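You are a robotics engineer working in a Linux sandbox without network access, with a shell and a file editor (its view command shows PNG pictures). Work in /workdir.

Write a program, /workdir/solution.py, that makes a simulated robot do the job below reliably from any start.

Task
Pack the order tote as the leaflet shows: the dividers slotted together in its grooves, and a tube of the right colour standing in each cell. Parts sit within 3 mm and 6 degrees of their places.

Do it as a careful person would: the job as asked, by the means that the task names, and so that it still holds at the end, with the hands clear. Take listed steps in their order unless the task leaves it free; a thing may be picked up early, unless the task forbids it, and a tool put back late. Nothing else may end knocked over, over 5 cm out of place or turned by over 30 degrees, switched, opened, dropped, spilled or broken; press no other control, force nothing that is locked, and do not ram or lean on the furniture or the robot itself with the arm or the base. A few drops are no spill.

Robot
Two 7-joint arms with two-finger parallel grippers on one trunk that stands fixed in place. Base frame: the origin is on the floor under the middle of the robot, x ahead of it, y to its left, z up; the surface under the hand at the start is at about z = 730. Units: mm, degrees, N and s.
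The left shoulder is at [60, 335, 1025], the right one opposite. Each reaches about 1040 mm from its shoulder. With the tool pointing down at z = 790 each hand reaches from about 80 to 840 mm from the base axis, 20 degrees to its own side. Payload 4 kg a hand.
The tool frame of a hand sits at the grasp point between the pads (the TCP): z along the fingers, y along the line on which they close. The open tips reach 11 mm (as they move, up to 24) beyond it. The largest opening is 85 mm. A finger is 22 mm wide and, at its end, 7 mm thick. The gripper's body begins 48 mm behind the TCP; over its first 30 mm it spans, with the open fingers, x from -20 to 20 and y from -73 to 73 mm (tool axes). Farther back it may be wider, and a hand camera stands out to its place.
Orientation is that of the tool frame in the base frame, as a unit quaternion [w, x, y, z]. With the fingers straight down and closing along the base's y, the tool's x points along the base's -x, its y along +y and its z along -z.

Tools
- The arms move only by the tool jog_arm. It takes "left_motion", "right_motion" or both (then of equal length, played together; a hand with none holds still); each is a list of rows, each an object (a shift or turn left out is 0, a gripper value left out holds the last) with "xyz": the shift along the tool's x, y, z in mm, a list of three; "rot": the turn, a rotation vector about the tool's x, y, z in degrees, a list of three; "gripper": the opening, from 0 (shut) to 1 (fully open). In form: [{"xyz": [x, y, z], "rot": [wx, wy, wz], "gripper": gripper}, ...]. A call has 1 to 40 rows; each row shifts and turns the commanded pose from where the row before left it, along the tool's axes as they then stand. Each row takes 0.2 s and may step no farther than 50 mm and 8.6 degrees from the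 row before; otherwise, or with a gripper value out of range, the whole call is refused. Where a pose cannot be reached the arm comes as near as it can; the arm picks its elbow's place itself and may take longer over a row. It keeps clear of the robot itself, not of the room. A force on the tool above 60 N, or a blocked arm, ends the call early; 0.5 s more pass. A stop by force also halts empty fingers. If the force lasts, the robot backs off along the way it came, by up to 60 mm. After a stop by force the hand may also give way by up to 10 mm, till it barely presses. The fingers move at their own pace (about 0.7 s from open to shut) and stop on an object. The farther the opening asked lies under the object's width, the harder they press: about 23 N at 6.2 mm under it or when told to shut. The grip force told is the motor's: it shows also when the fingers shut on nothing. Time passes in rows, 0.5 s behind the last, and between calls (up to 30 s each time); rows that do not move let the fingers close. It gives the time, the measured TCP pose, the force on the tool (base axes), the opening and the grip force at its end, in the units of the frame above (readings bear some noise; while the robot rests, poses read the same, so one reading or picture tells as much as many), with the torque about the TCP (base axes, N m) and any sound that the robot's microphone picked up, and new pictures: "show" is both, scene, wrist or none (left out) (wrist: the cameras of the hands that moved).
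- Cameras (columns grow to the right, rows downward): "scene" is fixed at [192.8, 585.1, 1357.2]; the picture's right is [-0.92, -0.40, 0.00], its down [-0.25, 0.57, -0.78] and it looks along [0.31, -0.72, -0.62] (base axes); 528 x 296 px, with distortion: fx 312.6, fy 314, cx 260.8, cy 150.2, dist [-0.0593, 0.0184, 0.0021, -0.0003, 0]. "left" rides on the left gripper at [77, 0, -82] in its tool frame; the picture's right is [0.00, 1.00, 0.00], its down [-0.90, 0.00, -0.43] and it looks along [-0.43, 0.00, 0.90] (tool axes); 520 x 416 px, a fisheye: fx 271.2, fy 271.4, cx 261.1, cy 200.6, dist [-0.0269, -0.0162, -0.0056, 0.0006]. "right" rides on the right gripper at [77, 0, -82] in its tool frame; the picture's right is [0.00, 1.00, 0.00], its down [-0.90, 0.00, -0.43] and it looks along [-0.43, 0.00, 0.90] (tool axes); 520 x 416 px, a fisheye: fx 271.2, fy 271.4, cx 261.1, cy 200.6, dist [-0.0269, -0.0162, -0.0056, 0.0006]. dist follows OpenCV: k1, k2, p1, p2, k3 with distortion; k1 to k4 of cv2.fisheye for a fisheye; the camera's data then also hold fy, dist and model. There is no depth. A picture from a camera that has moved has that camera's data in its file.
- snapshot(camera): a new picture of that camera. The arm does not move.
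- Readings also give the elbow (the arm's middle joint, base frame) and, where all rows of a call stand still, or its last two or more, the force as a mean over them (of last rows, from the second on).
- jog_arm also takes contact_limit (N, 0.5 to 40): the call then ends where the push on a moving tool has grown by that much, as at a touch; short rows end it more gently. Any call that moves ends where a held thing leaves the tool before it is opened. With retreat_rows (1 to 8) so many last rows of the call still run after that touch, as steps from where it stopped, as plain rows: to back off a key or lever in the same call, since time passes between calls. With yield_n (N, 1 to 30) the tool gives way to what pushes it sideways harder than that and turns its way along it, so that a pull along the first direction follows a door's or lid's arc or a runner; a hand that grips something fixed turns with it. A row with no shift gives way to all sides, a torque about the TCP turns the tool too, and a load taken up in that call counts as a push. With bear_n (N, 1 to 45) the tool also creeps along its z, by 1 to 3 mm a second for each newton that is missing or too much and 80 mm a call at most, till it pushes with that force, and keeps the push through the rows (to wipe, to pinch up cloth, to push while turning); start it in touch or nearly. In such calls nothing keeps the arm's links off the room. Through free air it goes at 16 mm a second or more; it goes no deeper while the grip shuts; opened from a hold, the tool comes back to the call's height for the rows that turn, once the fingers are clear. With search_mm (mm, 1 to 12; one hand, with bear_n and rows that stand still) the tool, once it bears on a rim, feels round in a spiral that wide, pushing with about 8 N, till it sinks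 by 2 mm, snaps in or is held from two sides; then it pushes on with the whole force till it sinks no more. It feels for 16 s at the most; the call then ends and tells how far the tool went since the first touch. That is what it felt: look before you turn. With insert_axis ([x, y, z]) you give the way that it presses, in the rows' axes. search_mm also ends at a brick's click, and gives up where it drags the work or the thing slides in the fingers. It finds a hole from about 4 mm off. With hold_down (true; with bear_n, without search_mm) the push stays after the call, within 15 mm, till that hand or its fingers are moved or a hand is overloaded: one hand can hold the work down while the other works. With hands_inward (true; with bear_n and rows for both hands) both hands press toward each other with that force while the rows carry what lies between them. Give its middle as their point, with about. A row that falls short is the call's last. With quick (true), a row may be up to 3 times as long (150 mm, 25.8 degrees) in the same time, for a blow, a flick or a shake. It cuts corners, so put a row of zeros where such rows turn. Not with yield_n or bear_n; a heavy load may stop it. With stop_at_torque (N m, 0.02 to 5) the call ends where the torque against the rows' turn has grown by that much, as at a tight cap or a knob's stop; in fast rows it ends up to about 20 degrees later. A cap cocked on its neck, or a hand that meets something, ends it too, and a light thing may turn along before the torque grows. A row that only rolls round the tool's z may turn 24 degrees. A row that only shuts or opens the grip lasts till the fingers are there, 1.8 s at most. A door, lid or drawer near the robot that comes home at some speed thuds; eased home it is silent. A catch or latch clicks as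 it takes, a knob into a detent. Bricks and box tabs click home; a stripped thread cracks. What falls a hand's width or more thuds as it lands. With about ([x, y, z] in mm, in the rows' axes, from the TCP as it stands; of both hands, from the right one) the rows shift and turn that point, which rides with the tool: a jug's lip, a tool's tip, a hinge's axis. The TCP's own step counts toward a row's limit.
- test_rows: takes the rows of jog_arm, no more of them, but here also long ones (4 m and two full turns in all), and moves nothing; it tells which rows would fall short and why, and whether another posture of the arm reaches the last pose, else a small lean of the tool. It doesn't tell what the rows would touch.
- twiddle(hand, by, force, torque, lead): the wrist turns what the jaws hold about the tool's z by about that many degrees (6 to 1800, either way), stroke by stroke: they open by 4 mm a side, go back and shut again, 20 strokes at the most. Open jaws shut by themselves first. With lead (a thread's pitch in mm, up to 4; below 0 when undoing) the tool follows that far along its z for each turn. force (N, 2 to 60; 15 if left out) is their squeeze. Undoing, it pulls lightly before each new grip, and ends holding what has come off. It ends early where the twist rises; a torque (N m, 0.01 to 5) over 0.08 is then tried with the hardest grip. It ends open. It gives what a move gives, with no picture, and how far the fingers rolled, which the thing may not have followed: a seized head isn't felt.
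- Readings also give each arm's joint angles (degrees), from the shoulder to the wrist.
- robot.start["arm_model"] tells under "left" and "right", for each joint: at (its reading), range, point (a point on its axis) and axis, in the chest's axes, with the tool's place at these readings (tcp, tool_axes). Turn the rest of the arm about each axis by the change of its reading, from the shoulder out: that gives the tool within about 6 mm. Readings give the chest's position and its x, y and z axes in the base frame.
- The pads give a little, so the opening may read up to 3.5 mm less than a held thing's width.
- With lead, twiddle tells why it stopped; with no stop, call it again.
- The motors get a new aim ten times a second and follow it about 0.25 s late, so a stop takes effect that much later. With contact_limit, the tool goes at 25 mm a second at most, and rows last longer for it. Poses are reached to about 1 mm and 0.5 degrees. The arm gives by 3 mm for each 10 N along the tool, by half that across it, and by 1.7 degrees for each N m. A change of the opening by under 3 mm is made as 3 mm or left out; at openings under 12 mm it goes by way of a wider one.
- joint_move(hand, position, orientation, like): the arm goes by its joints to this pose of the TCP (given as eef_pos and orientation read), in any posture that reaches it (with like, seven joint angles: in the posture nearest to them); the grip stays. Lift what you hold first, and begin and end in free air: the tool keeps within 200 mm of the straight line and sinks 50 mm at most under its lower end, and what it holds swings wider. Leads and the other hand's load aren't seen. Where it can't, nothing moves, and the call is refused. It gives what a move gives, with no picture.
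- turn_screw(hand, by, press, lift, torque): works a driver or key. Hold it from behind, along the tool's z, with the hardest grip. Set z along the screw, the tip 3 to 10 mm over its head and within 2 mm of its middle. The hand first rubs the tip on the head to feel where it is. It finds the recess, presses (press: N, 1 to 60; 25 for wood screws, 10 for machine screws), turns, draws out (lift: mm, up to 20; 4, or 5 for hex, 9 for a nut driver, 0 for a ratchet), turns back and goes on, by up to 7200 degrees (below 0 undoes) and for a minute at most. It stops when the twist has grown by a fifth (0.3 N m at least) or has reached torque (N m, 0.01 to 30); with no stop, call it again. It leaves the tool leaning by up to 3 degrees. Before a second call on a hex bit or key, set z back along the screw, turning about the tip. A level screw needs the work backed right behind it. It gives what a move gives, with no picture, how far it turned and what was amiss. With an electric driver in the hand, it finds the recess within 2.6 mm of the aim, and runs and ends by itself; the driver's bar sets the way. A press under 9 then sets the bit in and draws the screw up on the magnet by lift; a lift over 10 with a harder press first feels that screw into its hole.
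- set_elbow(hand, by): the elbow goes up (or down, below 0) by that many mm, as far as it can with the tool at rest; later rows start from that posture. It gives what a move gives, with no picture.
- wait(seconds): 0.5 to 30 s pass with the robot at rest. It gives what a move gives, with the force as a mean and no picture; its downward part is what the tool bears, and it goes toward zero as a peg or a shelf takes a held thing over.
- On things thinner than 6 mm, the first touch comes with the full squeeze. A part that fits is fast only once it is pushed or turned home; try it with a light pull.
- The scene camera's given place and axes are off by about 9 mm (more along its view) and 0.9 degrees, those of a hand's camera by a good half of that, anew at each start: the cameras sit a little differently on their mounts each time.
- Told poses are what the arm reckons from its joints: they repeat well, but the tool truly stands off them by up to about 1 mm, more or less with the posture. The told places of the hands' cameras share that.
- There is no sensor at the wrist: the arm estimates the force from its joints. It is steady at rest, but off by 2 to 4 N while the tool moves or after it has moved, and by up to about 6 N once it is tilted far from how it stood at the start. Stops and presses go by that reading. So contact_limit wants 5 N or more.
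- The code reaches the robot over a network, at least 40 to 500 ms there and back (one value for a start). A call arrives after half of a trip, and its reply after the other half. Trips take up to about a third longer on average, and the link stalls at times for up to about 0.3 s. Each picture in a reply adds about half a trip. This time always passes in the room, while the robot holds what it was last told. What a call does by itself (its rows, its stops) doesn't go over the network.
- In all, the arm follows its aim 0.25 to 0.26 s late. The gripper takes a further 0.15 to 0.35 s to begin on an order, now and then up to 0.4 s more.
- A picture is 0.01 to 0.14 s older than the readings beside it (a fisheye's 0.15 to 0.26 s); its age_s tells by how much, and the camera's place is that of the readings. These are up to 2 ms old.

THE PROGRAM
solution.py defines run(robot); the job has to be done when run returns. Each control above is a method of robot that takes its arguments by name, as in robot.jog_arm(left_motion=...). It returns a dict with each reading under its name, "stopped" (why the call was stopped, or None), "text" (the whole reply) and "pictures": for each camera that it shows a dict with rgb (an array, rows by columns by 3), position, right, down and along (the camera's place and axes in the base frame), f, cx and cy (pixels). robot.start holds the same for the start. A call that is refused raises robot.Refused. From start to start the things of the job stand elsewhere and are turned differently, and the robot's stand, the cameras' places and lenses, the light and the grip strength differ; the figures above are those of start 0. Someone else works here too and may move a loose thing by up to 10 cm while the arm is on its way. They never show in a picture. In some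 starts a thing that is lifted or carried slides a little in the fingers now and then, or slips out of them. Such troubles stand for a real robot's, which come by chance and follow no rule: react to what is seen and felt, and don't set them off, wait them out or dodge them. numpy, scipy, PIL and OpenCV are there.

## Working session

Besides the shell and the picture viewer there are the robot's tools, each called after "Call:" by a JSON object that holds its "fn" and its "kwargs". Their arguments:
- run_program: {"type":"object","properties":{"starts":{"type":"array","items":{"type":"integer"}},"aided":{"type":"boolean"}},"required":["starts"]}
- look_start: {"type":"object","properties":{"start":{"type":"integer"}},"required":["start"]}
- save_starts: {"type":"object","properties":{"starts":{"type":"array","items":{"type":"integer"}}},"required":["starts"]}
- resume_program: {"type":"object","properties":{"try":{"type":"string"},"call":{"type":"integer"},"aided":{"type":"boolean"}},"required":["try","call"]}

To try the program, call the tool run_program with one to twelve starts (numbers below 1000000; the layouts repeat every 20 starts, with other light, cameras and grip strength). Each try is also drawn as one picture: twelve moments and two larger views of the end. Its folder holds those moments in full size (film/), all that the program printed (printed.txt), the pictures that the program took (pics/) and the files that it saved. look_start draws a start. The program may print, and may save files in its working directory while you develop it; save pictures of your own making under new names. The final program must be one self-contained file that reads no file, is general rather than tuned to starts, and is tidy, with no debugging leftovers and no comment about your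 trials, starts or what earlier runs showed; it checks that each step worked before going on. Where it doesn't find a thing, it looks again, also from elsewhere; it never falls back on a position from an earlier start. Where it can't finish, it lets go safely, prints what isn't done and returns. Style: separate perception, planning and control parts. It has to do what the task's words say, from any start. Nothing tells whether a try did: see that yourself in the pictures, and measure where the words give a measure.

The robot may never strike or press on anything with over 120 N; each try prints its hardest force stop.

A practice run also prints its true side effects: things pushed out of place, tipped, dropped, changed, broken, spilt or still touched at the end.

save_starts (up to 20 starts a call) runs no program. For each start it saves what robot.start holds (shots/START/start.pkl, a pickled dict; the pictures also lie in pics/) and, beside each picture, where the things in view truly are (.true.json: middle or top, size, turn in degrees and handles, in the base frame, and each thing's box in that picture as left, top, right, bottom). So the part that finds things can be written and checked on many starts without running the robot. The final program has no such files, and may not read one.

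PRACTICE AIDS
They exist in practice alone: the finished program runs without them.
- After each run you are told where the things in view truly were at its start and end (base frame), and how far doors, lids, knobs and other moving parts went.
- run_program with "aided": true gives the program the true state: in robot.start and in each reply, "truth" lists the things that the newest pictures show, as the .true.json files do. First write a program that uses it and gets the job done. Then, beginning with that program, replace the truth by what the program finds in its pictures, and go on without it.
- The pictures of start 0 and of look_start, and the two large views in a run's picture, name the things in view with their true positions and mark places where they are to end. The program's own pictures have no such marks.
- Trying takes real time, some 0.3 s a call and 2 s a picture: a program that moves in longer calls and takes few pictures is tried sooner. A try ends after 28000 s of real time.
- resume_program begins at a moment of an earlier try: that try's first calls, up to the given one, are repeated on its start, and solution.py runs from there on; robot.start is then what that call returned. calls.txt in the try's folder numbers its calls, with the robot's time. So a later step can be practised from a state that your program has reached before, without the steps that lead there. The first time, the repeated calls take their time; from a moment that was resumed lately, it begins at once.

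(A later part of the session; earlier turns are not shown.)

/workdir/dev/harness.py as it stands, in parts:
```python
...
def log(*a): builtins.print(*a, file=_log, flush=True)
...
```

Call:
{"fn": "run_program", "kwargs": {"starts": [200,202,208,211,213,218], "aided": true}}

```text
start 200: the program ran to its end; ended at 775 s after 348 calls; force stops 0; side effects: none; picture: runs/013_start200/film.png
truly, at the start (base frame, mm): long divider middle [360.0, -325.0, 763.0], turned -90.0 degrees; long divider middle [495.0, -325.0, 763.0], turned -90.0 degrees; short divider middle [315.0, -325.0, 763.0], turned -90.0 degrees; short divider middle [405.0, -325.0, 763.0], turned -90.0 degrees; short divider middle [450.0, -325.0, 763.0], turned -90.0 degrees; red capped tube middle [510.0, 225.0, 777.0], turned -42.0 degrees; red capped tube middle [370.0, 226.0, 777.0], turned -55.0 degrees; blue capped tube middle [369.0, 88.0, 777.0], turned -34.0 degrees; green capped tube middle [369.0, 156.0, 777.0], turned -77.0 degrees; yellow capped tube middle [442.0, 89.0, 777.0], turned -70.0 degrees; red capped tube middle [440.0, 160.0, 777.0], turned -91.0 degrees; blue capped tube middle [512.0, 90.0, 777.0], turned -108.0 degrees; blue capped tube middle [510.0, 159.0, 777.0], turned -73.0 degrees; yellow capped tube middle [300.0, 224.0, 777.0], turned -118.0 degrees; yellow capped tube middle [440.0, 224.0, 777.0], turned -69.0 degrees; red capped tube middle [299.0, 90.0, 777.0], turned -67.0 degrees
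truly, at the end (base frame, mm): long divider middle [419.0, -75.0, 767.0], turned -91.0 degrees; long divider middle [461.0, -76.0, 767.0], turned -91.0 degrees; short divider middle [440.0, -117.0, 767.0], turned -1.0 degrees; short divider middle [440.0, -75.0, 767.0], turned -1.0 degrees; short divider middle [442.0, -34.0, 767.0], turned -1.0 degrees; red capped tube middle [442.0, -55.0, 781.0], turned -35.0 degrees; red capped tube middle [399.0, -96.0, 781.0], turned -86.0 degrees; blue capped tube middle [440.0, -139.0, 781.0], turned -49.0 degrees; green capped tube middle [482.0, -139.0, 781.0], turned -93.0 degrees; yellow capped tube middle [442.0, -12.0, 781.0], turned -86.0 degrees; red capped tube middle [484.0, -56.0, 781.0], turned -107.0 degrees; blue capped tube middle [482.0, -97.0, 781.0], turned -124.0 degrees; blue capped tube middle [440.0, -95.0, 781.0], turned -102.0 degrees; yellow capped tube middle [400.0, -12.0, 781.0], turned -133.0 degrees; yellow capped tube middle [399.0, -53.0, 781.0], turned -110.0 degrees; red capped tube middle [484.0, -12.0, 781.0], turned 107.0 degrees
The tote is packed.

start 202: the program ran to its end; ended at 691 s after 262 calls; force stops 0; side effects: none; picture: runs/013_start202/film.png
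truly, at the start (base frame, mm): long divider middle [410.0, -225.0, 763.0], turned -90.0 degrees; long divider middle [545.0, -225.0, 763.0], turned -90.0 degrees; short divider middle [365.0, -225.0, 763.0], turned -90.0 degrees; short divider middle [455.0, -225.0, 763.0], turned -90.0 degrees; short divider middle [500.0, -225.0, 763.0], turned -90.0 degrees; red capped tube middle [646.0, 288.0, 768.0], turned 111.0 degrees; red capped tube middle [420.0, 326.0, 777.0], turned -55.0 degrees; blue capped tube middle [419.0, 188.0, 777.0], turned -34.0 degrees; green capped tube middle [419.0, 256.0, 777.0], turned -77.0 degrees; yellow capped tube middle [492.0, 189.0, 777.0], turned -70.0 degrees; red capped tube middle [490.0, 260.0, 777.0], turned -91.0 degrees; blue capped tube middle [562.0, 190.0, 777.0], turned -108.0 degrees; blue capped tube middle [560.0, 259.0, 777.0], turned -73.0 degrees; yellow capped tube middle [350.0, 324.0, 777.0], turned -118.0 degrees; yellow capped tube middle [490.0, 324.0, 777.0], turned -69.0 degrees; red capped tube middle [349.0, 190.0, 777.0], turned -67.0 degrees
truly, at the end (base frame, mm): long divider middle [469.0, 26.0, 767.0], turned -90.0 degrees; long divider middle [511.0, 26.0, 767.0], turned -89.0 degrees; short divider middle [490.0, -16.0, 767.0], turned 0.0 degrees; short divider middle [490.0, 26.0, 767.0], turned 0.0 degrees; short divider middle [489.0, 68.0, 767.0], turned 0.0 degrees; red capped tube middle [531.0, 89.0, 781.0], turned 81.0 degrees; red capped tube middle [420.0, 326.0, 777.0], turned -55.0 degrees; blue capped tube middle [490.0, -37.0, 781.0], turned -48.0 degrees; green capped tube middle [532.0, -37.0, 781.0], turned -106.0 degrees; yellow capped tube middle [492.0, 189.0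, 777.0], turned -70.0 degrees; red capped tube middle [533.0, 46.0, 781.0], turned -106.0 degrees; blue capped tube middle [533.0, 4.0, 781.0], turned -123.0 degrees; blue capped tube middle [497.0, 50.0, 818.0], turned -77.0 degrees; yellow capped tube middle [350.0, 324.0, 777.0], turned -118.0 degrees; yellow capped tube middle [490.0, 324.0, 777.0], turned -69.0 degrees; red capped tube middle [349.0, 190.0, 777.0], turned -67.0 degrees
Not finished: stopped in row 5 (right hand): the arm was blocked (upper arm on something outside); t
While standing down: stopped in row 3 (right hand): the arm was blocked (upper arm on something outs

start 208: the program ran to its end; ended at 871 s after 345 calls; force stops 0; side effects: none; picture: runs/013_start208/film.png
truly, at the start (base frame, mm): long divider middle [460.0, -275.0, 763.0], turned -90.0 degrees; long divider middle [595.0, -275.0, 763.0], turned -90.0 degrees; short divider middle [415.0, -275.0, 763.0], turned -90.0 degrees; short divider middle [505.0, -275.0, 763.0], turned -90.0 degrees; short divider middle [550.0, -275.0, 763.0], turned -90.0 degrees; red capped tube middle [610.0, 275.0, 777.0], turned -42.0 degrees; red capped tube middle [470.0, 276.0, 777.0], turned -55.0 degrees; blue capped tube middle [469.0, 138.0, 777.0], turned -34.0 degrees; green capped tube middle [469.0, 206.0, 777.0], turned -77.0 degrees; yellow capped tube middle [542.0, 139.0, 777.0], turned -70.0 degrees; red capped tube middle [540.0, 209.0, 777.0], turned -91.0 degrees; blue capped tube middle [612.0, 140.0, 777.0], turned -108.0 degrees; blue capped tube middle [610.0, 209.0, 777.0], turned -73.0 degrees; yellow capped tube middle [400.0, 274.0, 777.0], turned -118.0 degrees; yellow capped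 tube middle [540.0, 274.0, 777.0], turned -69.0 degrees; red capped tube middle [399.0, 140.0, 777.0], turned -67.0 degrees
truly, at the end (base frame, mm): long divider middle [519.0, -25.0, 767.0], turned -90.0 degrees; long divider middle [561.0, -25.0, 767.0], turned -90.0 degrees; short divider middle [540.0, -25.0, 767.0], turned 0.0 degrees; short divider middle [540.0, 18.0, 767.0], turned 0.0 degrees; short divider middle [540.0, -67.0, 767.0], turned -180.0 degrees; red capped tube middle [539.0, -4.0, 781.0], turned -72.0 degrees; red capped tube middle [470.0, 276.0, 777.0], turned -55.0 degrees; blue capped tube middle [581.0, -46.0, 781.0], turned -48.0 degrees; green capped tube middle [583.0, -86.0, 781.0], turned -92.0 degrees; yellow capped tube middle [540.0, 39.0, 781.0], turned -80.0 degrees; red capped tube middle [583.0, -3.0, 781.0], turned -104.0 degrees; blue capped tube middle [540.0, -45.0, 781.0], turned 116.0 degrees; blue capped tube middle [541.0, -88.0, 781.0], turned -103.0 degrees; yellow capped tube middle [400.0, 274.0, 777.0], turned -118.0 degrees; yellow capped tube middle [540.0, 274.0, 777.0], turned -69.0 degrees; red capped tube middle [582.0, 39.0, 781.0], turned -64.0 degrees
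Not finished: there is no free way to [420. 207. 850.]. Still to be packed: green tube, red tube, ye

start 211: the program ran to its end; ended at 906 s after 383 calls; force stops 0; side effects: none; picture: runs/013_start211/film.png
truly, at the start (base frame, mm): long divider middle [460.0, -175.0, 763.0], turned -90.0 degrees; long divider middle [595.0, -175.0, 763.0], turned -90.0 degrees; short divider middle [415.0, -175.0, 763.0], turned -90.0 degrees; short divider middle [505.0, -175.0, 763.0], turned -90.0 degrees; short divider middle [550.0, -175.0, 763.0], turned -90.0 degrees; red capped tube middle [610.0, 375.0, 777.0], turned -42.0 degrees; red capped tube middle [470.0, 376.0, 777.0], turned -55.0 degrees; blue capped tube middle [469.0, 238.0, 777.0], turned -34.0 degrees; green capped tube middle [469.0, 306.0, 777.0], turned -77.0 degrees; yellow capped tube middle [542.0, 239.0, 777.0], turned -70.0 degrees; red capped tube middle [540.0, 309.0, 777.0], turned -91.0 degrees; blue capped tube middle [612.0, 240.0, 777.0], turned -108.0 degrees; blue capped tube middle [610.0, 309.0, 777.0], turned -73.0 degrees; yellow capped tube middle [400.0, 374.0, 777.0], turned -118.0 degrees; yellow capped tube middle [540.0, 374.0, 777.0], turned -69.0 degrees; red capped tube middle [399.0, 240.0, 777.0], turned -67.0 degrees
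truly, at the end (base frame, mm): long divider middle [519.0, 75.0, 767.0], turned -89.0 degrees; long divider middle [561.0, 75.0, 767.0], turned -89.0 degrees; short divider middle [541.0, 33.0, 767.0], turned 1.0 degrees; short divider middle [540.0, 75.0, 767.0], turned 1.0 degrees; short divider middle [539.0, 117.0, 767.0], turned 1.0 degrees; red capped tube middle [575.0, 237.0, 777.0], turned -59.0 degrees; red capped tube middle [540.0, 96.0, 781.0], turned -69.0 degrees; blue capped tube middle [540.0, 12.0, 781.0], turned -72.0 degrees; yellow capped tube middle [541.0, 239.0, 777.0], turned -70.0 degrees; red capped tube middle [582.0, 96.0, 781.0], turned -105.0 degrees; blue capped tube middle [540.0, 55.0, 781.0], turned 94.0 degrees; yellow capped tube middle [400.0, 374.0, 777.0], turned -118.0 degrees; yellow capped tube middle [540.0, 138.0, 781.0], turned -99.0 degrees; red capped tube middle [582.0, 139.0, 781.0], turned -104.0 degrees; green capped tube middle [498.0, 12.0, 781.0], turned -17.0 degrees; order tote middle [540.0, 75.0, 766.0], turned -89.0 degrees
Not finished: the right hand cannot reach [548. 111. 913.]. Still to be packed: red tube, yellow tub

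start 213: the program ran to its end; ended at 647 s after 262 calls; force stops 0; side effects: none; picture: runs/013_start213/film.png
truly, at the start (base frame, mm): long divider middle [360.0, -225.0, 763.0], turned -90.0 degrees; long divider middle [495.0, -225.0, 763.0], turned -90.0 degrees; short divider middle [315.0, -225.0, 763.0], turned -90.0 degrees; short divider middle [405.0, -225.0, 763.0], turned -90.0 degrees; short divider middle [450.0, -225.0, 763.0], turned -90.0 degrees; red capped tube middle [613.0, 279.0, 768.0], turned 84.0 degrees; red capped tube middle [370.0, 326.0, 777.0], turned -55.0 degrees; blue capped tube middle [369.0, 188.0, 777.0], turned -34.0 degrees; green capped tube middle [369.0, 256.0, 777.0], turned -77.0 degrees; yellow capped tube middle [432.0, 158.0, 777.0], turned 46.0 degrees; red capped tube middle [440.0, 260.0, 777.0], turned -91.0 degrees; blue capped tube middle [512.0, 190.0, 777.0], turned -108.0 degrees; blue capped tube middle [510.0, 259.0, 777.0], turned -73.0 degrees; yellow capped tube middle [300.0, 324.0, 777.0], turned -118.0 degrees; yellow capped tube middle [440.0, 324.0, 777.0], turned -69.0 degrees; red capped tube middle [299.0, 190.0, 777.0], turned -67.0 degrees
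truly, at the end (base frame, mm): long divider middle [420.0, 26.0, 767.0], turned -90.0 degrees; long divider middle [462.0, 26.0, 767.0], turned -90.0 degrees; short divider middle [442.0, -16.0, 767.0], turned 0.0 degrees; short divider middle [441.0, 26.0, 767.0], turned 0.0 degrees; short divider middle [442.0, 68.0, 767.0], turned 0.0 degrees; red capped tube middle [483.0, 47.0, 781.0], turned 53.0 degrees; red capped tube middle [483.0, 89.0, 781.0], turned -86.0 degrees; blue capped tube middle [440.0, -37.0, 781.0], turned -46.0 degrees; green capped tube middle [482.0, -37.0, 781.0], turned -107.0 degrees; yellow capped tube middle [432.0, 158.0, 777.0], turned 46.0 degrees; red capped tube middle [472.0, 199.0, 756.0], turned 174.0 degrees; blue capped tube middle [483.0, 5.0, 781.0], turned -123.0 degrees; blue capped tube middle [460.0, 264.0, 756.0], turned -93.0 degrees; yellow capped tube middle [300.0, 324.0, 777.0], turned -118.0 degrees; yellow capped tube middle [440.0, 324.0, 777.0], turned -69.0 degrees; red capped tube middle [299.0, 190.0, 777.0], turned -67.0 degrees
Not finished: no blue tube can be taken. Still to be packed: blue tube, red tube, yellow tube, green

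start 218: the program ran to its end; ended at 1236 s after 404 calls; force stops 1, the hardest at 60 N; side effects: none; picture: runs/013_start218/film.png
truly, at the start (base frame, mm): long divider middle [410.0, -375.0, 763.0], turned -90.0 degrees; long divider middle [545.0, -375.0, 763.0], turned -90.0 degrees; short divider middle [365.0, -375.0, 763.0], turned -90.0 degrees; short divider middle [455.0, -375.0, 763.0], turned -90.0 degrees; short divider middle [500.0, -375.0, 763.0], turned -90.0 degrees; red capped tube middle [560.0, 175.0, 777.0], turned -42.0 degrees; red capped tube middle [420.0, 176.0, 777.0], turned -55.0 degrees; blue capped tube middle [419.0, 38.0, 777.0], turned -34.0 degrees; green capped tube middle [419.0, 106.0, 777.0], turned -77.0 degrees; yellow capped tube middle [492.0, 39.0, 777.0], turned -70.0 degrees; red capped tube middle [490.0, 110.0, 777.0], turned -91.0 degrees; blue capped tube middle [562.0, 40.0, 777.0], turned -108.0 degrees; blue capped tube middle [560.0, 109.0, 777.0], turned -73.0 degrees; yellow capped tube middle [350.0, 174.0, 777.0], turned -118.0 degrees; yellow capped tube middle [490.0, 174.0, 777.0], turned -69.0 degrees; red capped tube middle [349.0, 40.0, 777.0], turned -67.0 degrees
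truly, at the end (base frame, mm): long divider middle [469.0, -125.0, 767.0], turned -90.0 degrees; long divider middle [511.0, -125.0, 767.0], turned -90.0 degrees; short divider middle [491.0, -167.0, 767.0], turned 0.0 degrees; short divider middle [490.0, -125.0, 767.0], turned 0.0 degrees; short divider middle [490.0, -83.0, 767.0], turned 0.0 degrees; red capped tube middle [484.0, 96.0, 756.0], turned -127.0 degrees; red capped tube middle [532.0, -61.0, 781.0], turned -70.0 degrees; blue capped tube middle [532.0, -148.0, 781.0], turned -37.0 degrees; green capped tube middle [533.0, -188.0, 781.0], turned -107.0 degrees; yellow capped tube middle [492.0, 39.0, 777.0], turned -70.0 degrees; red capped tube middle [653.0, -79.0, 747.0], turned 173.0 degrees; blue capped tube middle [668.0, 18.0, 747.0], turned -7.0 degrees; blue capped tube middle [489.0, -188.0, 781.0], turned -159.0 degrees; yellow capped tube middle [350.0, 174.0, 777.0], turned -118.0 degrees; yellow capped tube middle [490.0, 174.0, 777.0], turned -69.0 degrees; red capped tube middle [533.0, -105.0, 781.0], turned -66.0 degrees
Not finished: stopped in row 3 (right hand): the force on the tool passed its limit at 60 N (the rea
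```

```bash
cd /workdir && cat > dev/ev.sh <<'E'
#!/bin/bash
grep -h "^DROP\|^PRINT\|^ODD\|^PLAN.*\(HO\| z\[\)\|Trace\|^TOTE\|None$" /workdir/runs/$1/log.txt | grep -v "(test)\|^ODD  || TRUE $\|REFIT inspect" | sed 's/ x\[[^]]*\]//g; s/  */ /g' | uniq | cut -c1-${2:-200}
E
chmod +x dev/ev.sh; for s in 202 208 211; do echo "== $s"; dev/ev.sh 013_start$s | uniq -w 40; done
```

```text
== 202
DROP blue tube row 9 [490. 5. 915.]
ODD blue[495.8 50. 818.8] z[0.61, -0.0, 0.79] m0.81 || TRUE blue[497. 50. 818.] t36 y-77
PLAN -1 blue[495.8 50. 818.8] z[0.61, -0.0, 0.79] m0.81 -> blue [ 0. -21. 26.] open 49 grip [ -9. 1. -44.] HO [ 420. 0. 1010.]
PRINT Setback: stopped in row 23 (right hand): the arm was blocked (upper arm on something outside); the commanded pose is now the measured one.
ODD || TRUE blue[497. 50. 818.] t36 y-77
ODD blue[497.1 49.7 818.3] z[0.6, 0.01, 0.8] m0.67 || TRUE blue[497. 50. 818.] t36 y-77
PLAN 1 blue[497.1 49.7 818.3] z[0.6, 0.01, 0.8] m0.67 -> blue [ 0. -21. 26.] open 49 grip [ 9. 0. -44.] HO [ 500. -130. 1010.]
PRINT Setback: stopped in row 7 (right hand): the arm was blocked (upper arm on something outside); the commanded pose is now the measured one.
ODD || TRUE blue[497. 50. 818.] t36 y-77
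PRINT Setback: stopped in row 8 (right hand): the arm was blocked (upper arm on something outside); the commanded pose is now the measured one.
ODD || TRUE blue[497. 50. 818.] t36 y-77
PRINT Setback: stopped in row 3 (right hand): the arm was blocked (upper arm on something outside); the commanded pose is now the measured one.
ODD || TRUE blue[497. 50. 818.] t36 y-77
PRINT Setback: stopped in row 3 (right hand): the arm was blocked (upper arm on something outside); the commanded pose is now the measured one.
ODD || TRUE blue[497. 50. 818.] t36 y-77
PRINT Setback: stopped in row 5 (right hand): the arm was blocked (upper arm on something outside); the commanded pose is now the measured one.
ODD || TRUE blue[497. 50. 818.] t36 y-77
PRINT Setback: stopped in row 3 (right hand): the arm was blocked (forearm on something outside); the commanded pose is now the measured one.
ODD || TRUE blue[497. 50. 818.] t36 y-77
PRINT Setback: stopped in row 5 (right hand): the arm was blocked (upper arm on something outside); the commanded pose is now the measured one.
PRINT Not finished: stopped in row 5 (right hand): the arm was blocked (upper arm on something outside); the commanded pose is now the measured one. Still to be packed: blue tube, red tube, yellow tub
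PRINT While standing down: stopped in row 3 (right hand): the arm was blocked (upper arm on something outside); the commanded pose is now the measured one.
== 208
PRINT Setback: a short divider slipped out of the right hand.
ODD || TRUE short[ 570. -177. 752.] t91 y-60
ODD short[ 571.2 -179.3 752.5] z[0.88, 0.47, 0.0] m0.77 || TRUE short[ 570. -177. 752.] t91 y-60
PLAN -1 short[ 571.2 -179.3 752.5] z[0.88, 0.47, 0.0] m0.77 -> short [ 0. -42. -2.] open 59 grip [-46. 20. -24.] HO [ 420. -130. 960.]
DROP blue tube row 2 [605. 103. 914.]
ODD || TRUE blue[573. 158. 756.] t90 y-126
ODD blue[573.1 158.4 756. ] z[-0.82, 0.57, 0.0] m0.58 || TRUE blue[573. 158. 756.] t90 y-126
PLAN 1 blue[573.1 158.4 756. ] z[-0.82, 0.57, 0.0] m0.58 -> blue [ 0. -21. 26.] open 49 grip [ 8. -5. -44.] HO [ 420. 0. 1010.]
DROP yellow tube row 3 [515. 59. 914.]
DROP green tube row 4 [435. 97. 914.]
ODD green[449.7 206.1 756. ] z[0.66, 0.75, 0.0] m0.92; red[604.9 50.9 796.2] z[-0.8, -0.43, 0.42] m0.57 || TRUE 
PLAN -1 green[449.7 206.1 756. ] z[0.66, 0.75, 0.0] m0.92 -> green [-42. -63. 26.] open 49 grip [ -6. -7. -44.] HO [500. 130. 960.]
PRINT Setback: a green tube slipped out of the right hand.
ODD red[604.9 50.9 796.2] z[-0.8, -0.43, 0.42] m0.57 || TRUE 
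PLAN -1 green[430.5 218.8 756. ] z[0.66, 0.75, 0.0] m0.89 -> green [-42. -63. 26.] open 49 grip [ -6. -7. -54.] HO [500. 130. 960.]
PRINT Setback: there is no free way to [420. 207. 850.].
ODD red[604.9 50.9 796.2] z[-0.8, -0.43, 0.42] m0.57; green[430.5 218.8 756. ] z[0.66, 0.75, 0.0] m0.89 || TRUE 
PLAN -1 green[430.5 218.8 756. ] z[0.66, 0.75, 0.0] m0.89 -> green [-42. -63. 26.] open 49 grip [ -6. -7. -54.] HO [500. 130. 960.]
PRINT Setback: there is no free way to [420. 207. 850.].
ODD red[604.9 50.9 796.2] z[-0.8, -0.43, 0.42] m0.57; green[430.5 218.8 756. ] z[0.66, 0.75, 0.0] m0.89 || TRUE 
PRINT Setback: stopped in row 5 (right hand): the arm was blocked (forearm on something outside); the commanded pose is now the measured one.
ODD red[604.9 50.9 796.2] z[-0.8, -0.43, 0.42] m0.57; green[430.5 218.8 756. ] z[0.66, 0.75, 0.0] m0.89 || TRUE 
PRINT Setback: stopped in row 11 (right hand): the arm was blocked (hand on something outside); the commanded pose is now the measured one.
ODD red[604.9 50.9 796.2] z[-0.8, -0.43, 0.42] m0.57; green[430.5 218.8 756. ] z[0.66, 0.75, 0.0] m0.89 || TRUE 
PRINT Setback: stopped in row 9 (right hand): the arm was blocked (hand on something outside); the commanded pose is now the measured one.
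ODD red[604.9 50.9 796.2] z[-0.8, -0.43, 0.42] m0.57; green[430.5 218.8 756. ] z[0.66, 0.75, 0.0] m0.89 || TRUE 
PLAN -1 green[430.5 218.8 756. ] z[0.66, 0.75, 0.0] m0.89 -> green [-42. -63. 26.] open 49 grip [ -6. -7. -54.] HO [500. 130. 960.]
PRINT Setback: there is no free way to [420. 207. 850.].
ODD red[604.9 50.9 796.2] z[-0.8, -0.43, 0.42] m0.57; green[430.5 218.8 756. ] z[0.66, 0.75, 0.0] m0.89 || TRUE 
PLAN -1 green[430.5 218.8 756. ] z[0.66, 0.75, 0.0] m0.89 -> green [-42. -63. 26.] open 49 grip [ -6. -7. -54.] HO [500. 130. 960.]
PRINT Setback: there is no free way to [420. 207. 850.].
PRINT Not finished: there is no free way to [420. 207. 850.]. Still to be packed: green tube, red tube, yellow tube, yellow tube.
== 211
ODD long[ 594.9 -174.9 763. ] m0.59 || TRUE 
DROP blue tube row 1 [611. 240. 915.]
DROP red tube row 6 [551. 155. 915.]
REFIT pick blue[469. 238.5 777. ] m0.97 => None
PRINT Setback: a blue tube is not where it was.
DROP blue tube row 6 [517. 82. 915.]
DROP blue tube row 9 [542. 54. 914.]
ODD blue[506.9 53.4 808.2] z[-0.65, -0.76, -0.02] m0.72 || TRUE blue[507. 53. 808.] t90 y-40
PLAN 1 blue[506.9 53.4 808.2] z[-0.65, -0.76, -0.02] m0.72 -> blue [ 0. -21. 26.] open 49 grip [ 6. 8. -54.] HO [ 420. -130. 960.]
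DROP red tube row 6 [566. 200. 914.]
PRINT Setback: a red tube slipped out of the left hand.
DROP green tube row 2 [412. 270. 915.]
ODD green[458.2 291.6 756. ] z[0.98, -0.17, 0.0] m0.86 || TRUE 
ODD green[458.5 292. 756. ] z[0.97, -0.22, 0.0] m0.90 || TRUE 
PLAN 1 green[458.5 292. 756. ] z[0.97, -0.22, 0.0] m0.90 -> green [-42. -63. 26.] open 49 grip [ -9. 2. -44.] HO [ 500. -130. 960.]
PRINT Setback: stopped in row 12 (right hand): the arm was blocked; the commanded pose is now the measured one.
PRINT Setback: stopped in row 5 (right hand): the arm was blocked (upper arm on something outside); the commanded pose is now the measured one.
PRINT Setback: stopped in row 4 (right hand): the arm was blocked (upper arm on something outside); the commanded pose is now the measured one.
PRINT Setback: stopped in row 24 (right hand): the arm was blocked; the commanded pose is now the measured one.
PRINT Setback: the right hand cannot reach [ 145. -436. 997.].
PRINT Not finished: the right hand cannot reach [548. 111. 913.]. Still to be packed: red tube, yellow tube, yellow tube.
```

```bash
cd /workdir && sh() { grep -m1 -B$3 -A$4 "$2" runs/$1/log.txt | grep "^  #" | sed 's/ F \[[^]]*\]//; s/  */ /g; s/STOP.*blocked/BLOCKED/' | cut -c1-150; echo; }; sh 013_start202 "was blocked" 9 1;  sh 013_start208 "was blocked" 22 1; sh 013_start211 "was blocked" 7 4; sh 013_start218 "passed its limit" 7 1; for s in 213 218; do echo "== $s"; dev/ev.sh 013_start$s 170 | awk '!s[substr($0,1,36)]++'; done
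```

```text
 #169 l t411 [ 401.3 379.9 1031.3] y90 o85.1 J [-29 8 -24 102 3 71 95] E [ 104 361 1442] 
 #170 r t416 [486.4 50.8 905.2] y-1 [ -0. -53. 0.] o49.2 J [ 51 39 -19 110 92 57 41] E [ 230 -127 1351] PIC pick 
 #171 r t417 [485.2 50.2 904.6] y2 [ 1. -52. 0.] o49.2 J [ 51 39 -19 111 94 56 42] E [ 230 -130 1354] 
 #172 r t418 [486. 49.7 864.4] y2 [ 1. -53. 0.] o49.2 J [ 52 44 -18 112 99 57 34] E [ 244 -105 1329] 
 #173 r t421 [485.9 49.2 814. ] y2 [ 1. -52. 0.] o49.2 J [ 53 51 -17 112 105 58 26] E [ 261 -75 1293] 
 #174 r t423 [485.9 49.2 814.3] y2 [ 1. -52. 0.] o33.3 J [ 53 51 -17 112 105 58 26] E [ 261 -76 1293] 
 #175 r t426 [486.7 50. 869.3] y2 [ 1. -52. 0.] o33.3 J [ 52 43 -18 112 98 56 35] E [ 242 -108 1332] 
 #176 r t432 [427.4 19.4 948.9] y80 [72. -1. 0.] o33.3 J [-35 73 -76 120 156 -7 100] E [ 383 -568 1151] BLOCKED (upper arm on something outside); the 

 #302 r t742 [ 462. -392.4 926.6] y-90 [-9. 9. 0.] o85.1 J [-7 27 -6 97 13 66 84] E [ 247 -357 1401] PIC inspect 
 #303 r t744 [ 374.5 -381.4 930.5] y-60 [-9. -9. 0.] o85.1 J [-13 5 -13 127 16 40 109] E [ 95 -344 1444] PIC inspect 
 #304 r t748 [ 287.6 -462.7 889. ] y-150 [ 18. -18. 0.] o85.1 J [-49 13 12 135 -38 46 121] E [ 118 -405 1435] PIC inspect 
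 #305 r t752 [ 446.1 -501.3 897.9] y-90 [18. 17. -0.] o85.1 J [-28 41 2 80 -8 83 122] E [ 302 -464 1342] PIC inspect 
 #306 r t757 [614.5 -26.8 912.2] y-90 o85.1 J [30 51 4 52 -3 77 63] E [ 345 -173 1291] PIC inspect 
 #307 r t760 [515.1 -28.8 930.9] y-60 [-9. -9. 0.] o85.1 J [42 36 2 78 13 65 74] E [ 251 -169 1363] PIC inspect 
 #308 r t762 [ 479.3 -163.1 903.6] y-90 [ 8. -9. 0.] o85.1 J [ 18 22 0 110 -9 37 79] E [ 210 -286 1416] PIC inspect 
 #309 r t764 [ 586.7 -148.4 896.2] y-90 [18. 18. -0.] o85.1 J [ 3 53 -11 58 -12 85 82] E [ 394 -316 1281] PIC inspect 
 #310 r t769 [ 470.3 -505.2 931.2] y-120 [-9. 9. 0.] o85.1 J [-10 29 9 92 7 66 74] E [ 262 -370 1392] PIC inspect 
 #311 r t771 [ 345.5 -504.9 918.5] y-120 [-9. -9. 0.] o85.1 J [-20 6 9 129 4 33 86] E [ 102 -351 1443] PIC inspect 
 #312 r t774 [ 322.3 -548.6 897. ] y180 [ 18. -18. 0.] o85.1 J [-48 21 18 119 -37 56 90] E [ 160 -448 1416] PIC inspect 
 #313 r t777 [ 372.3 -548.7 910.7] y-167 [15. -6. 0.] o85.1 J [-35 24 16 106 -24 61 78] E [ 199 -434 1408] PIC inspect BLOCKED (forearm on something o

 #321 r t759 [497.8 11.2 913.6] y-29 o33.2 J [ 8 58 -71 73 54 84 78] E [ 412 -290 1253] 
 #322 r t763 [498.2 11.9 834.9] y-29 o33.2 J [ 8 64 -67 78 58 76 74] E [ 432 -287 1217] 
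 #323 r t765 [498. 11.7 823.4] y-29 o33.2 J [ 8 64 -66 79 59 74 74] E [ 434 -286 1212] STOP row 6 (right hand): the force on the tool changed by as mu
 #324 r t766 [498. 11.7 823.4] y-29 o40.5 J [ 8 64 -66 79 59 74 74] E [ 434 -286 1212] 
 #325 r t768 [498.2 11.5 908.2] y-29 o40.5 J [ 8 58 -71 73 54 83 78] E [ 413 -289 1250] PIC put 
 #326 r t771 [ 410.8 -332.3 1016. ] y-83 o40.5 J [-58 32 -88 102 33 79 60] E [ 167 -523 1383] BLOCKED; the commanded pose is now the measure
 #327 r t774 [576.1 83.7 914.1] y-120 o84.8 J [ 26 62 -48 40 41 89 6] E [ 396 -176 1226] PIC inspect 
 #328 r t777 [476.3 60.5 926.9] y-90 [-9. -9. 0.] o84.8 J [ 27 51 -51 68 49 84 14] E [ 352 -191 1294] PIC inspect 

 #399 r t1219 [ 466. -253.5 910.2] y-60 [ 9. -9. 0.] o85.3 J [-14 20 -24 114 1 37 112] E [ 194 -369 1422] PIC inspect 
 #400 r t1222 [ 573.5 -238.2 888.1] y-60 [18. 18. -0.] o85.3 J [-10 52 -21 64 -3 82 115] E [ 382 -392 1288] PIC inspect 
 #401 r t1227 [ 366. -722.9 927. ] y-90 [-9. 9. 0.] o85.3 J [-45 32 -1 88 15 62 127] E [ 211 -491 1383] PIC inspect 
 #402 r t1231 [ 174.2 -686.2 910.5] y-150 [-9. -9. 0.] o85.3 J [-72 13 6 123 -14 35 119] E [ 83 -420 1435] PIC inspect 
 #403 r t1232 [ 179.1 -717. 904.9] y-150 [ -1. -12. 0.] o85.3 J [-78 21 5 111 -18 47 125] E [ 87 -479 1418] PIC inspect STOP row 3 (right hand): the f

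== 213
DROP red tube row 6 [477. 83. 914.]
ODD red[471.9 198.7 756. ] z[0.09, 1.0, 0.0] m0.82 || TRUE red[472. 199. 756.] t90 y174
DROP blue tube row 2 [381. 150. 915.]
ODD red[471.8 198.8 756. ] z[0.11, 0.99, 0.0] m0.94 || TRUE red[472. 199. 756.] t90 y174
PRINT Setback: stopped in row 4 (left hand): the held thing left the tool; the commanded pose is now the measured one.
ODD red[472. 198.9 756. ] z[0.09, 1.0, 0.0] m0.93; blue[459.3 264.6 756. ] z[-1.0, 0.05, 0.0] m0.88 || TRUE red[472. 199. 756.] t90 y174; blue[460. 264. 756.] t90 y-93
PRINT Setback: no blue tube can be taken.
ODD red[471.8 199.1 756. ] z[0.09, 1.0, 0.0] m0.96; blue[459.3 264.7 756. ] z[-1.0, 0.06, 0.0] m0.89 || TRUE red[472. 199. 756.] t90 y174; blue[460. 264. 756.] t90 y-93
ODD blue[459.3 264.7 756. ] z[-1.0, 0.06, 0.0] m0.89; red[472.3 199. 756. ] z[0.07, 1.0, 0.0] m0.95 || TRUE red[472. 199. 756.] t90 y174; blue[460. 264. 756.] t90 y-93
PRINT Not finished: no blue tube can be taken. Still to be packed: blue tube, red tube, yellow tube, green tube, red tube, yellow tube, yellow tube.
== 218
DROP blue tube row 5 [ 538. -110. 915.]
ODD || TRUE blue[550. 23. 756.] t90 y-180
ODD blue[549.3 22.5 756. ] z[-0.02, 1.0, 0.0] m0.86 || TRUE blue[550. 23. 756.] t90 y-180
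DROP red tube row 7 [ 532. -104. 916.]
DROP red tube row 5 [542. 16. 915.]
ODD red[652.4 -79. 747. ] z[-0.1, -0.99, 0.0] m0.94; red[483.6 94.7 756. ] z[-0.79, 0.62, 0.0] m0.90; blue[666.5 17.3 747. ] z[0.15, 0.99, 0.0] m0.83 || TRUE red[484. 96.
DROP blue tube row 15 [ 523. -42. 1142.]
ODD red[483.6 94.7 756. ] z[-0.79, 0.62, 0.0] m0.90; blue[666.5 17.3 747. ] z[0.15, 0.99, 0.0] m0.83; red[652.2 -78.9 747. ] z[-0.09, -1.0, 0.0] m0.95 || TRUE red[484. 96
ODD red[652.8 -78.8 747. ] z[-0.14, -0.99, 0.0] m0.95; red[484.9 95.3 756. ] z[-0.8, 0.6, 0.0] m0.97; blue[668.9 17.2 747. ] z[0.14, 0.99, 0.0] m0.88 || TRUE red[484. 96.
PLAN -1 blue[ 534.8 -168.9 792.8] z[-0.11, 0.8, 0.59] m0.54 -> blue [ 0. -63. 26.] open 51 grip [0. 0. 4.] 
REFIT pick blue[ 534.8 -168.9 792.8] z[-0.11, 0.8, 0.59] m0.54 => None
PRINT Setback: a blue tube is not where it was.
ODD blue[668.1 17.7 747. ] z[0.13, 0.99, 0.0] m0.91; red[484.5 95.3 756. ] z[-0.79, 0.61, 0.0] m0.97; red[652.1 -78.7 747. ] z[-0.11, -0.99, 0.0] m0.95 || TRUE red[484. 9
ODD red[652.9 -78.9 747. ] z[-0.15, -0.99, 0.0] m0.92; blue[667.9 17.7 747. ] z[0.13, 0.99, 0.0] m0.92; red[484.6 95.4 756. ] z[-0.8, 0.6, 0.0] m0.91 || TRUE red[484. 96.
PLAN 1 blue[356.4 357.4 747. ] z[-0.99, 0.1, 0.0] m0.89 -> blue [ 0. -63. 26.] open 49 grip [ 9. -1. -44.] HO [ 420. 0. 1010.]
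PRINT Setback: a blue tube slipped out of the left hand.
ODD blue[667.9 17.7 747. ] z[0.13, 0.99, 0.0] m0.92; red[484.6 95.3 756. ] z[-0.79, 0.61, 0.0] m0.98; red[652.1 -78.4 747. ] z[-0.08, -1.0, 0.0] m0.95 || TRUE red[484. 96
PLAN 1 blue[359. 356.7 747. ] z[-1.0, 0.09, 0.0] m0.80 -> blue [ 0. -63. 26.] open 49 grip [ 9. -1. -44.] HO [ 420. 0. 1010.]
PRINT Setback: no blue tube can be taken.
PRINT Setback: stopped in row 9 (right hand): the arm was blocked (forearm on something outside); the commanded pose is now the measured one.
PRINT Setback: stopped in row 7 (right hand): the arm was blocked (forearm on something outside); the commanded pose is now the measured one.
PRINT Setback: stopped in row 6 (right hand): the arm was blocked (forearm on something outside); the commanded pose is now the measured one.
PRINT Setback: stopped in row 3 (right hand): the force on the tool passed its limit at 60 N (the readings are from after the stop); the commanded pose is now the measure
PRINT Not finished: stopped in row 3 (right hand): the force on the tool passed its limit at 60 N (the readings are from after the stop); the commanded pose is now the me
```

```bash
cd /workdir && sh() { grep -m1 -B$3 -A$4 "$2" runs/$1/log.txt | grep "^  #\|REFIT" | sed 's/  */ /g; s/STOP.*blocked/BLOCKED/' | cut -c1-190; echo; }; sh 013_start208 "green tube slipped" 7 0; sh 013_start218 "blue tube slipped" 7 0; grep -A22 "^PLAN 1 green\[458" runs/013_start211/log.txt | grep "^  #" | sed 's/ F \[[^]]*\]//; s/  */ /g' | cut -c1-130 | tail -14
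```

```text
 #282 r t687 [447.3 201.3 850.2] y-131 o49.0 F [-1. 0. -1.] J [54 58 1 48 -1 74 -5] E [ 272 -43 1249] PIC pick 
REFIT pick green[449.7 206.1 756. ] z[0.66, 0.75, 0.0] x[0.57, -0.5, -0.66] m0.92 => [ 1.4 -0.3 0. ] m0.72
 #283 r t688 [447.3 201.1 850.4] y-132 o49.0 F [-1. 0. -2.] J [54 58 1 49 -1 73 -5] E [ 273 -45 1250] 
 #284 r t689 [447.2 200.9 811. ] y-132 o49.0 F [-1. 1. -1.] J [54 60 1 52 -1 68 -5] E [ 278 -38 1236] 
 #285 r t692 [447.1 201.1 760.7] y-132 o49.0 F [-0. 1. -1.] J [54 63 1 54 -1 63 -5] E [ 285 -28 1213] 
 #286 r t694 [447.8 201.3 762.5] y-132 o33.1 F [0. 1. 2.] J [54 63 1 54 -1 63 -5] E [ 285 -28 1214] 
 #287 r t697 [446.9 200.8 816.4] y-132 o0.0 F [-0. 0. -1.] J [54 59 1 52 -1 69 -5] E [ 277 -40 1239] STOP row 12 (right hand): the held thing left the tool; the commanded pose is now th

 #310 l t925 [362.1 357. 842.5] y174 o49.1 F [ 2. 0. -0.] J [ 34 26 52 130 -34 38 49] E [ 219 230 1401] PIC pick 
REFIT pick blue[356.4 357.4 747. ] z[-0.99, 0.1, 0.0] x[0.01, 0.11, 0.99] m0.89 => [-0.1 0.5 0. ] m0.90
 #311 l t927 [362.1 357.2 841.7] y175 o49.1 F [ 2. 0. -0.] J [ 34 26 52 130 -34 38 49] E [ 221 230 1401] 
 #312 l t928 [361.7 357. 801.6] y175 o49.1 F [ 1. 0. -1.] J [ 27 31 44 133 -43 31 57] E [ 261 236 1383] 
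 #313 l t932 [362.1 357.4 751.4] y175 o49.1 F [ 0. 1. -0.] J [ 17 38 31 134 -58 22 69] E [ 311 258 1355] 
 #314 l t934 [362.6 357.8 753.4] y175 o33.2 F [-0. 1. 5.] J [ 18 38 31 134 -58 22 69] E [ 309 258 1356] 
 #315 l t937 [362.1 357.3 806.4] y175 o1.7 F [ 2. 0. -2.] J [ 29 31 46 133 -44 32 57] E [ 256 232 1384] STOP row 12 (left hand): the held thing left the tool; the commanded pose is now the

 #310 l t734 [ 504.6 -121.6 914.5] y68 [-83. 35. 0.] o32.8 J [-12 97 -79 70 -6 54 106] E [467 429 979] 
 #311 r t738 [ 518. -93.2 1044.6] y155 o85.3 J [ 9 34 -36 66 19 86 -66] E [ 288 -302 1377] PIC hand_over 
 #312 r t739 [ 484.2 -167.3 1046.6] y155 o85.3 J [ -4 25 -39 80 15 80 -59] E [ 234 -350 1407] PIC hand_over 
 #313 r t741 [ 502.9 -127.5 1046.5] y155 o50.4 J [ 3 30 -37 73 17 83 -63] E [ 264 -328 1393] 
 #314 r t742 [ 502.9 -127.8 993.4] y155 o50.4 J [ 2 31 -36 80 18 74 -64] E [ 276 -327 1386] 
 #315 r t744 [ 503. -127.7 960.8] y155 o50.4 J [ 2 33 -36 84 20 70 -66] E [ 287 -328 1379] 
 #316 r t746 [ 503. -127.8 961. ] y155 o33.6 J [ 2 33 -36 84 20 70 -66] E [ 287 -328 1379] 
 #317 l t747 [ 504.8 -121.1 914.7] y68 [-83. 35. 0.] o54.0 J [-12 97 -79 70 -6 54 106] E [467 429 979] 
 #318 l t749 [537.7 -43. 915.2] y68 [-83. 35. 0.] o54.0 J [-18 96 -78 66 -6 65 105] E [454 473 985] 
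 #319 l t752 [ 399.4 379.8 1029.9] y90 o54.0 J [-63 17 -69 102 16 73 80] E [ 103 437 1429] 
 #320 r t758 [500.1 11.7 912.4] y-30 o33.2 J [ 8 58 -71 72 54 84 78] E [ 412 -289 1251] PIC seat 
 #321 r t759 [497.8 11.2 913.6] y-29 o33.2 J [ 8 58 -71 73 54 84 78] E [ 412 -290 1253] 
 #322 r t763 [498.2 11.9 834.9] y-29 o33.2 J [ 8 64 -67 78 58 76 74] E [ 432 -287 1217] 
 #323 r t765 [498. 11.7 823.4] y-29 o33.2 J [ 8 64 -66 79 59 74 74] E [ 434 -286 1212] STOP row 6 (right hand): the force on the t
```

```bash
cd /workdir && ls && wc -l src/* && cat dev/build.sh && df -h /workdir | tail -1 && ls runs | tail -20
```

```text
__pycache__
dev
pics
runs
shots
solution.py
src
start0
viz
   17 src/00_head.py
    5 src/01_setback.py
   16 src/05_parts.py
   95 src/10_geometry.py
  226 src/12_model.py
  222 src/20_views.py
  108 src/21_tote.py
  162 src/22_tubes.py
  161 src/23_dividers.py
   89 src/24_leaflet.py
   49 src/25_observe.py
   53 src/30_reach.py
  274 src/32_plans.py
  104 src/40_arm.py
  343 src/41_packer.py
 1924 total
#!/bin/bash
# usage: build.sh [harness files...]  (none -> final program)
cd /workdir
if [ $# -eq 0 ]; then cat src/*.py > solution.py; else cat src/*.py dev/harness.py "$@" > solution.py; fi
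python3 -m py_compile solution.py && wc -l solution.py
/dev/vda        252G  4.8G   77G   6% /
009_start9
010_start0
011_start0
011_start9
012_start101
012_start102
012_start103
012_start104
012_start105
012_start106
012_start107
012_start108
012_start118
012_start119
013_start200
013_start202
013_start208
013_start211
013_start213
013_start218
```

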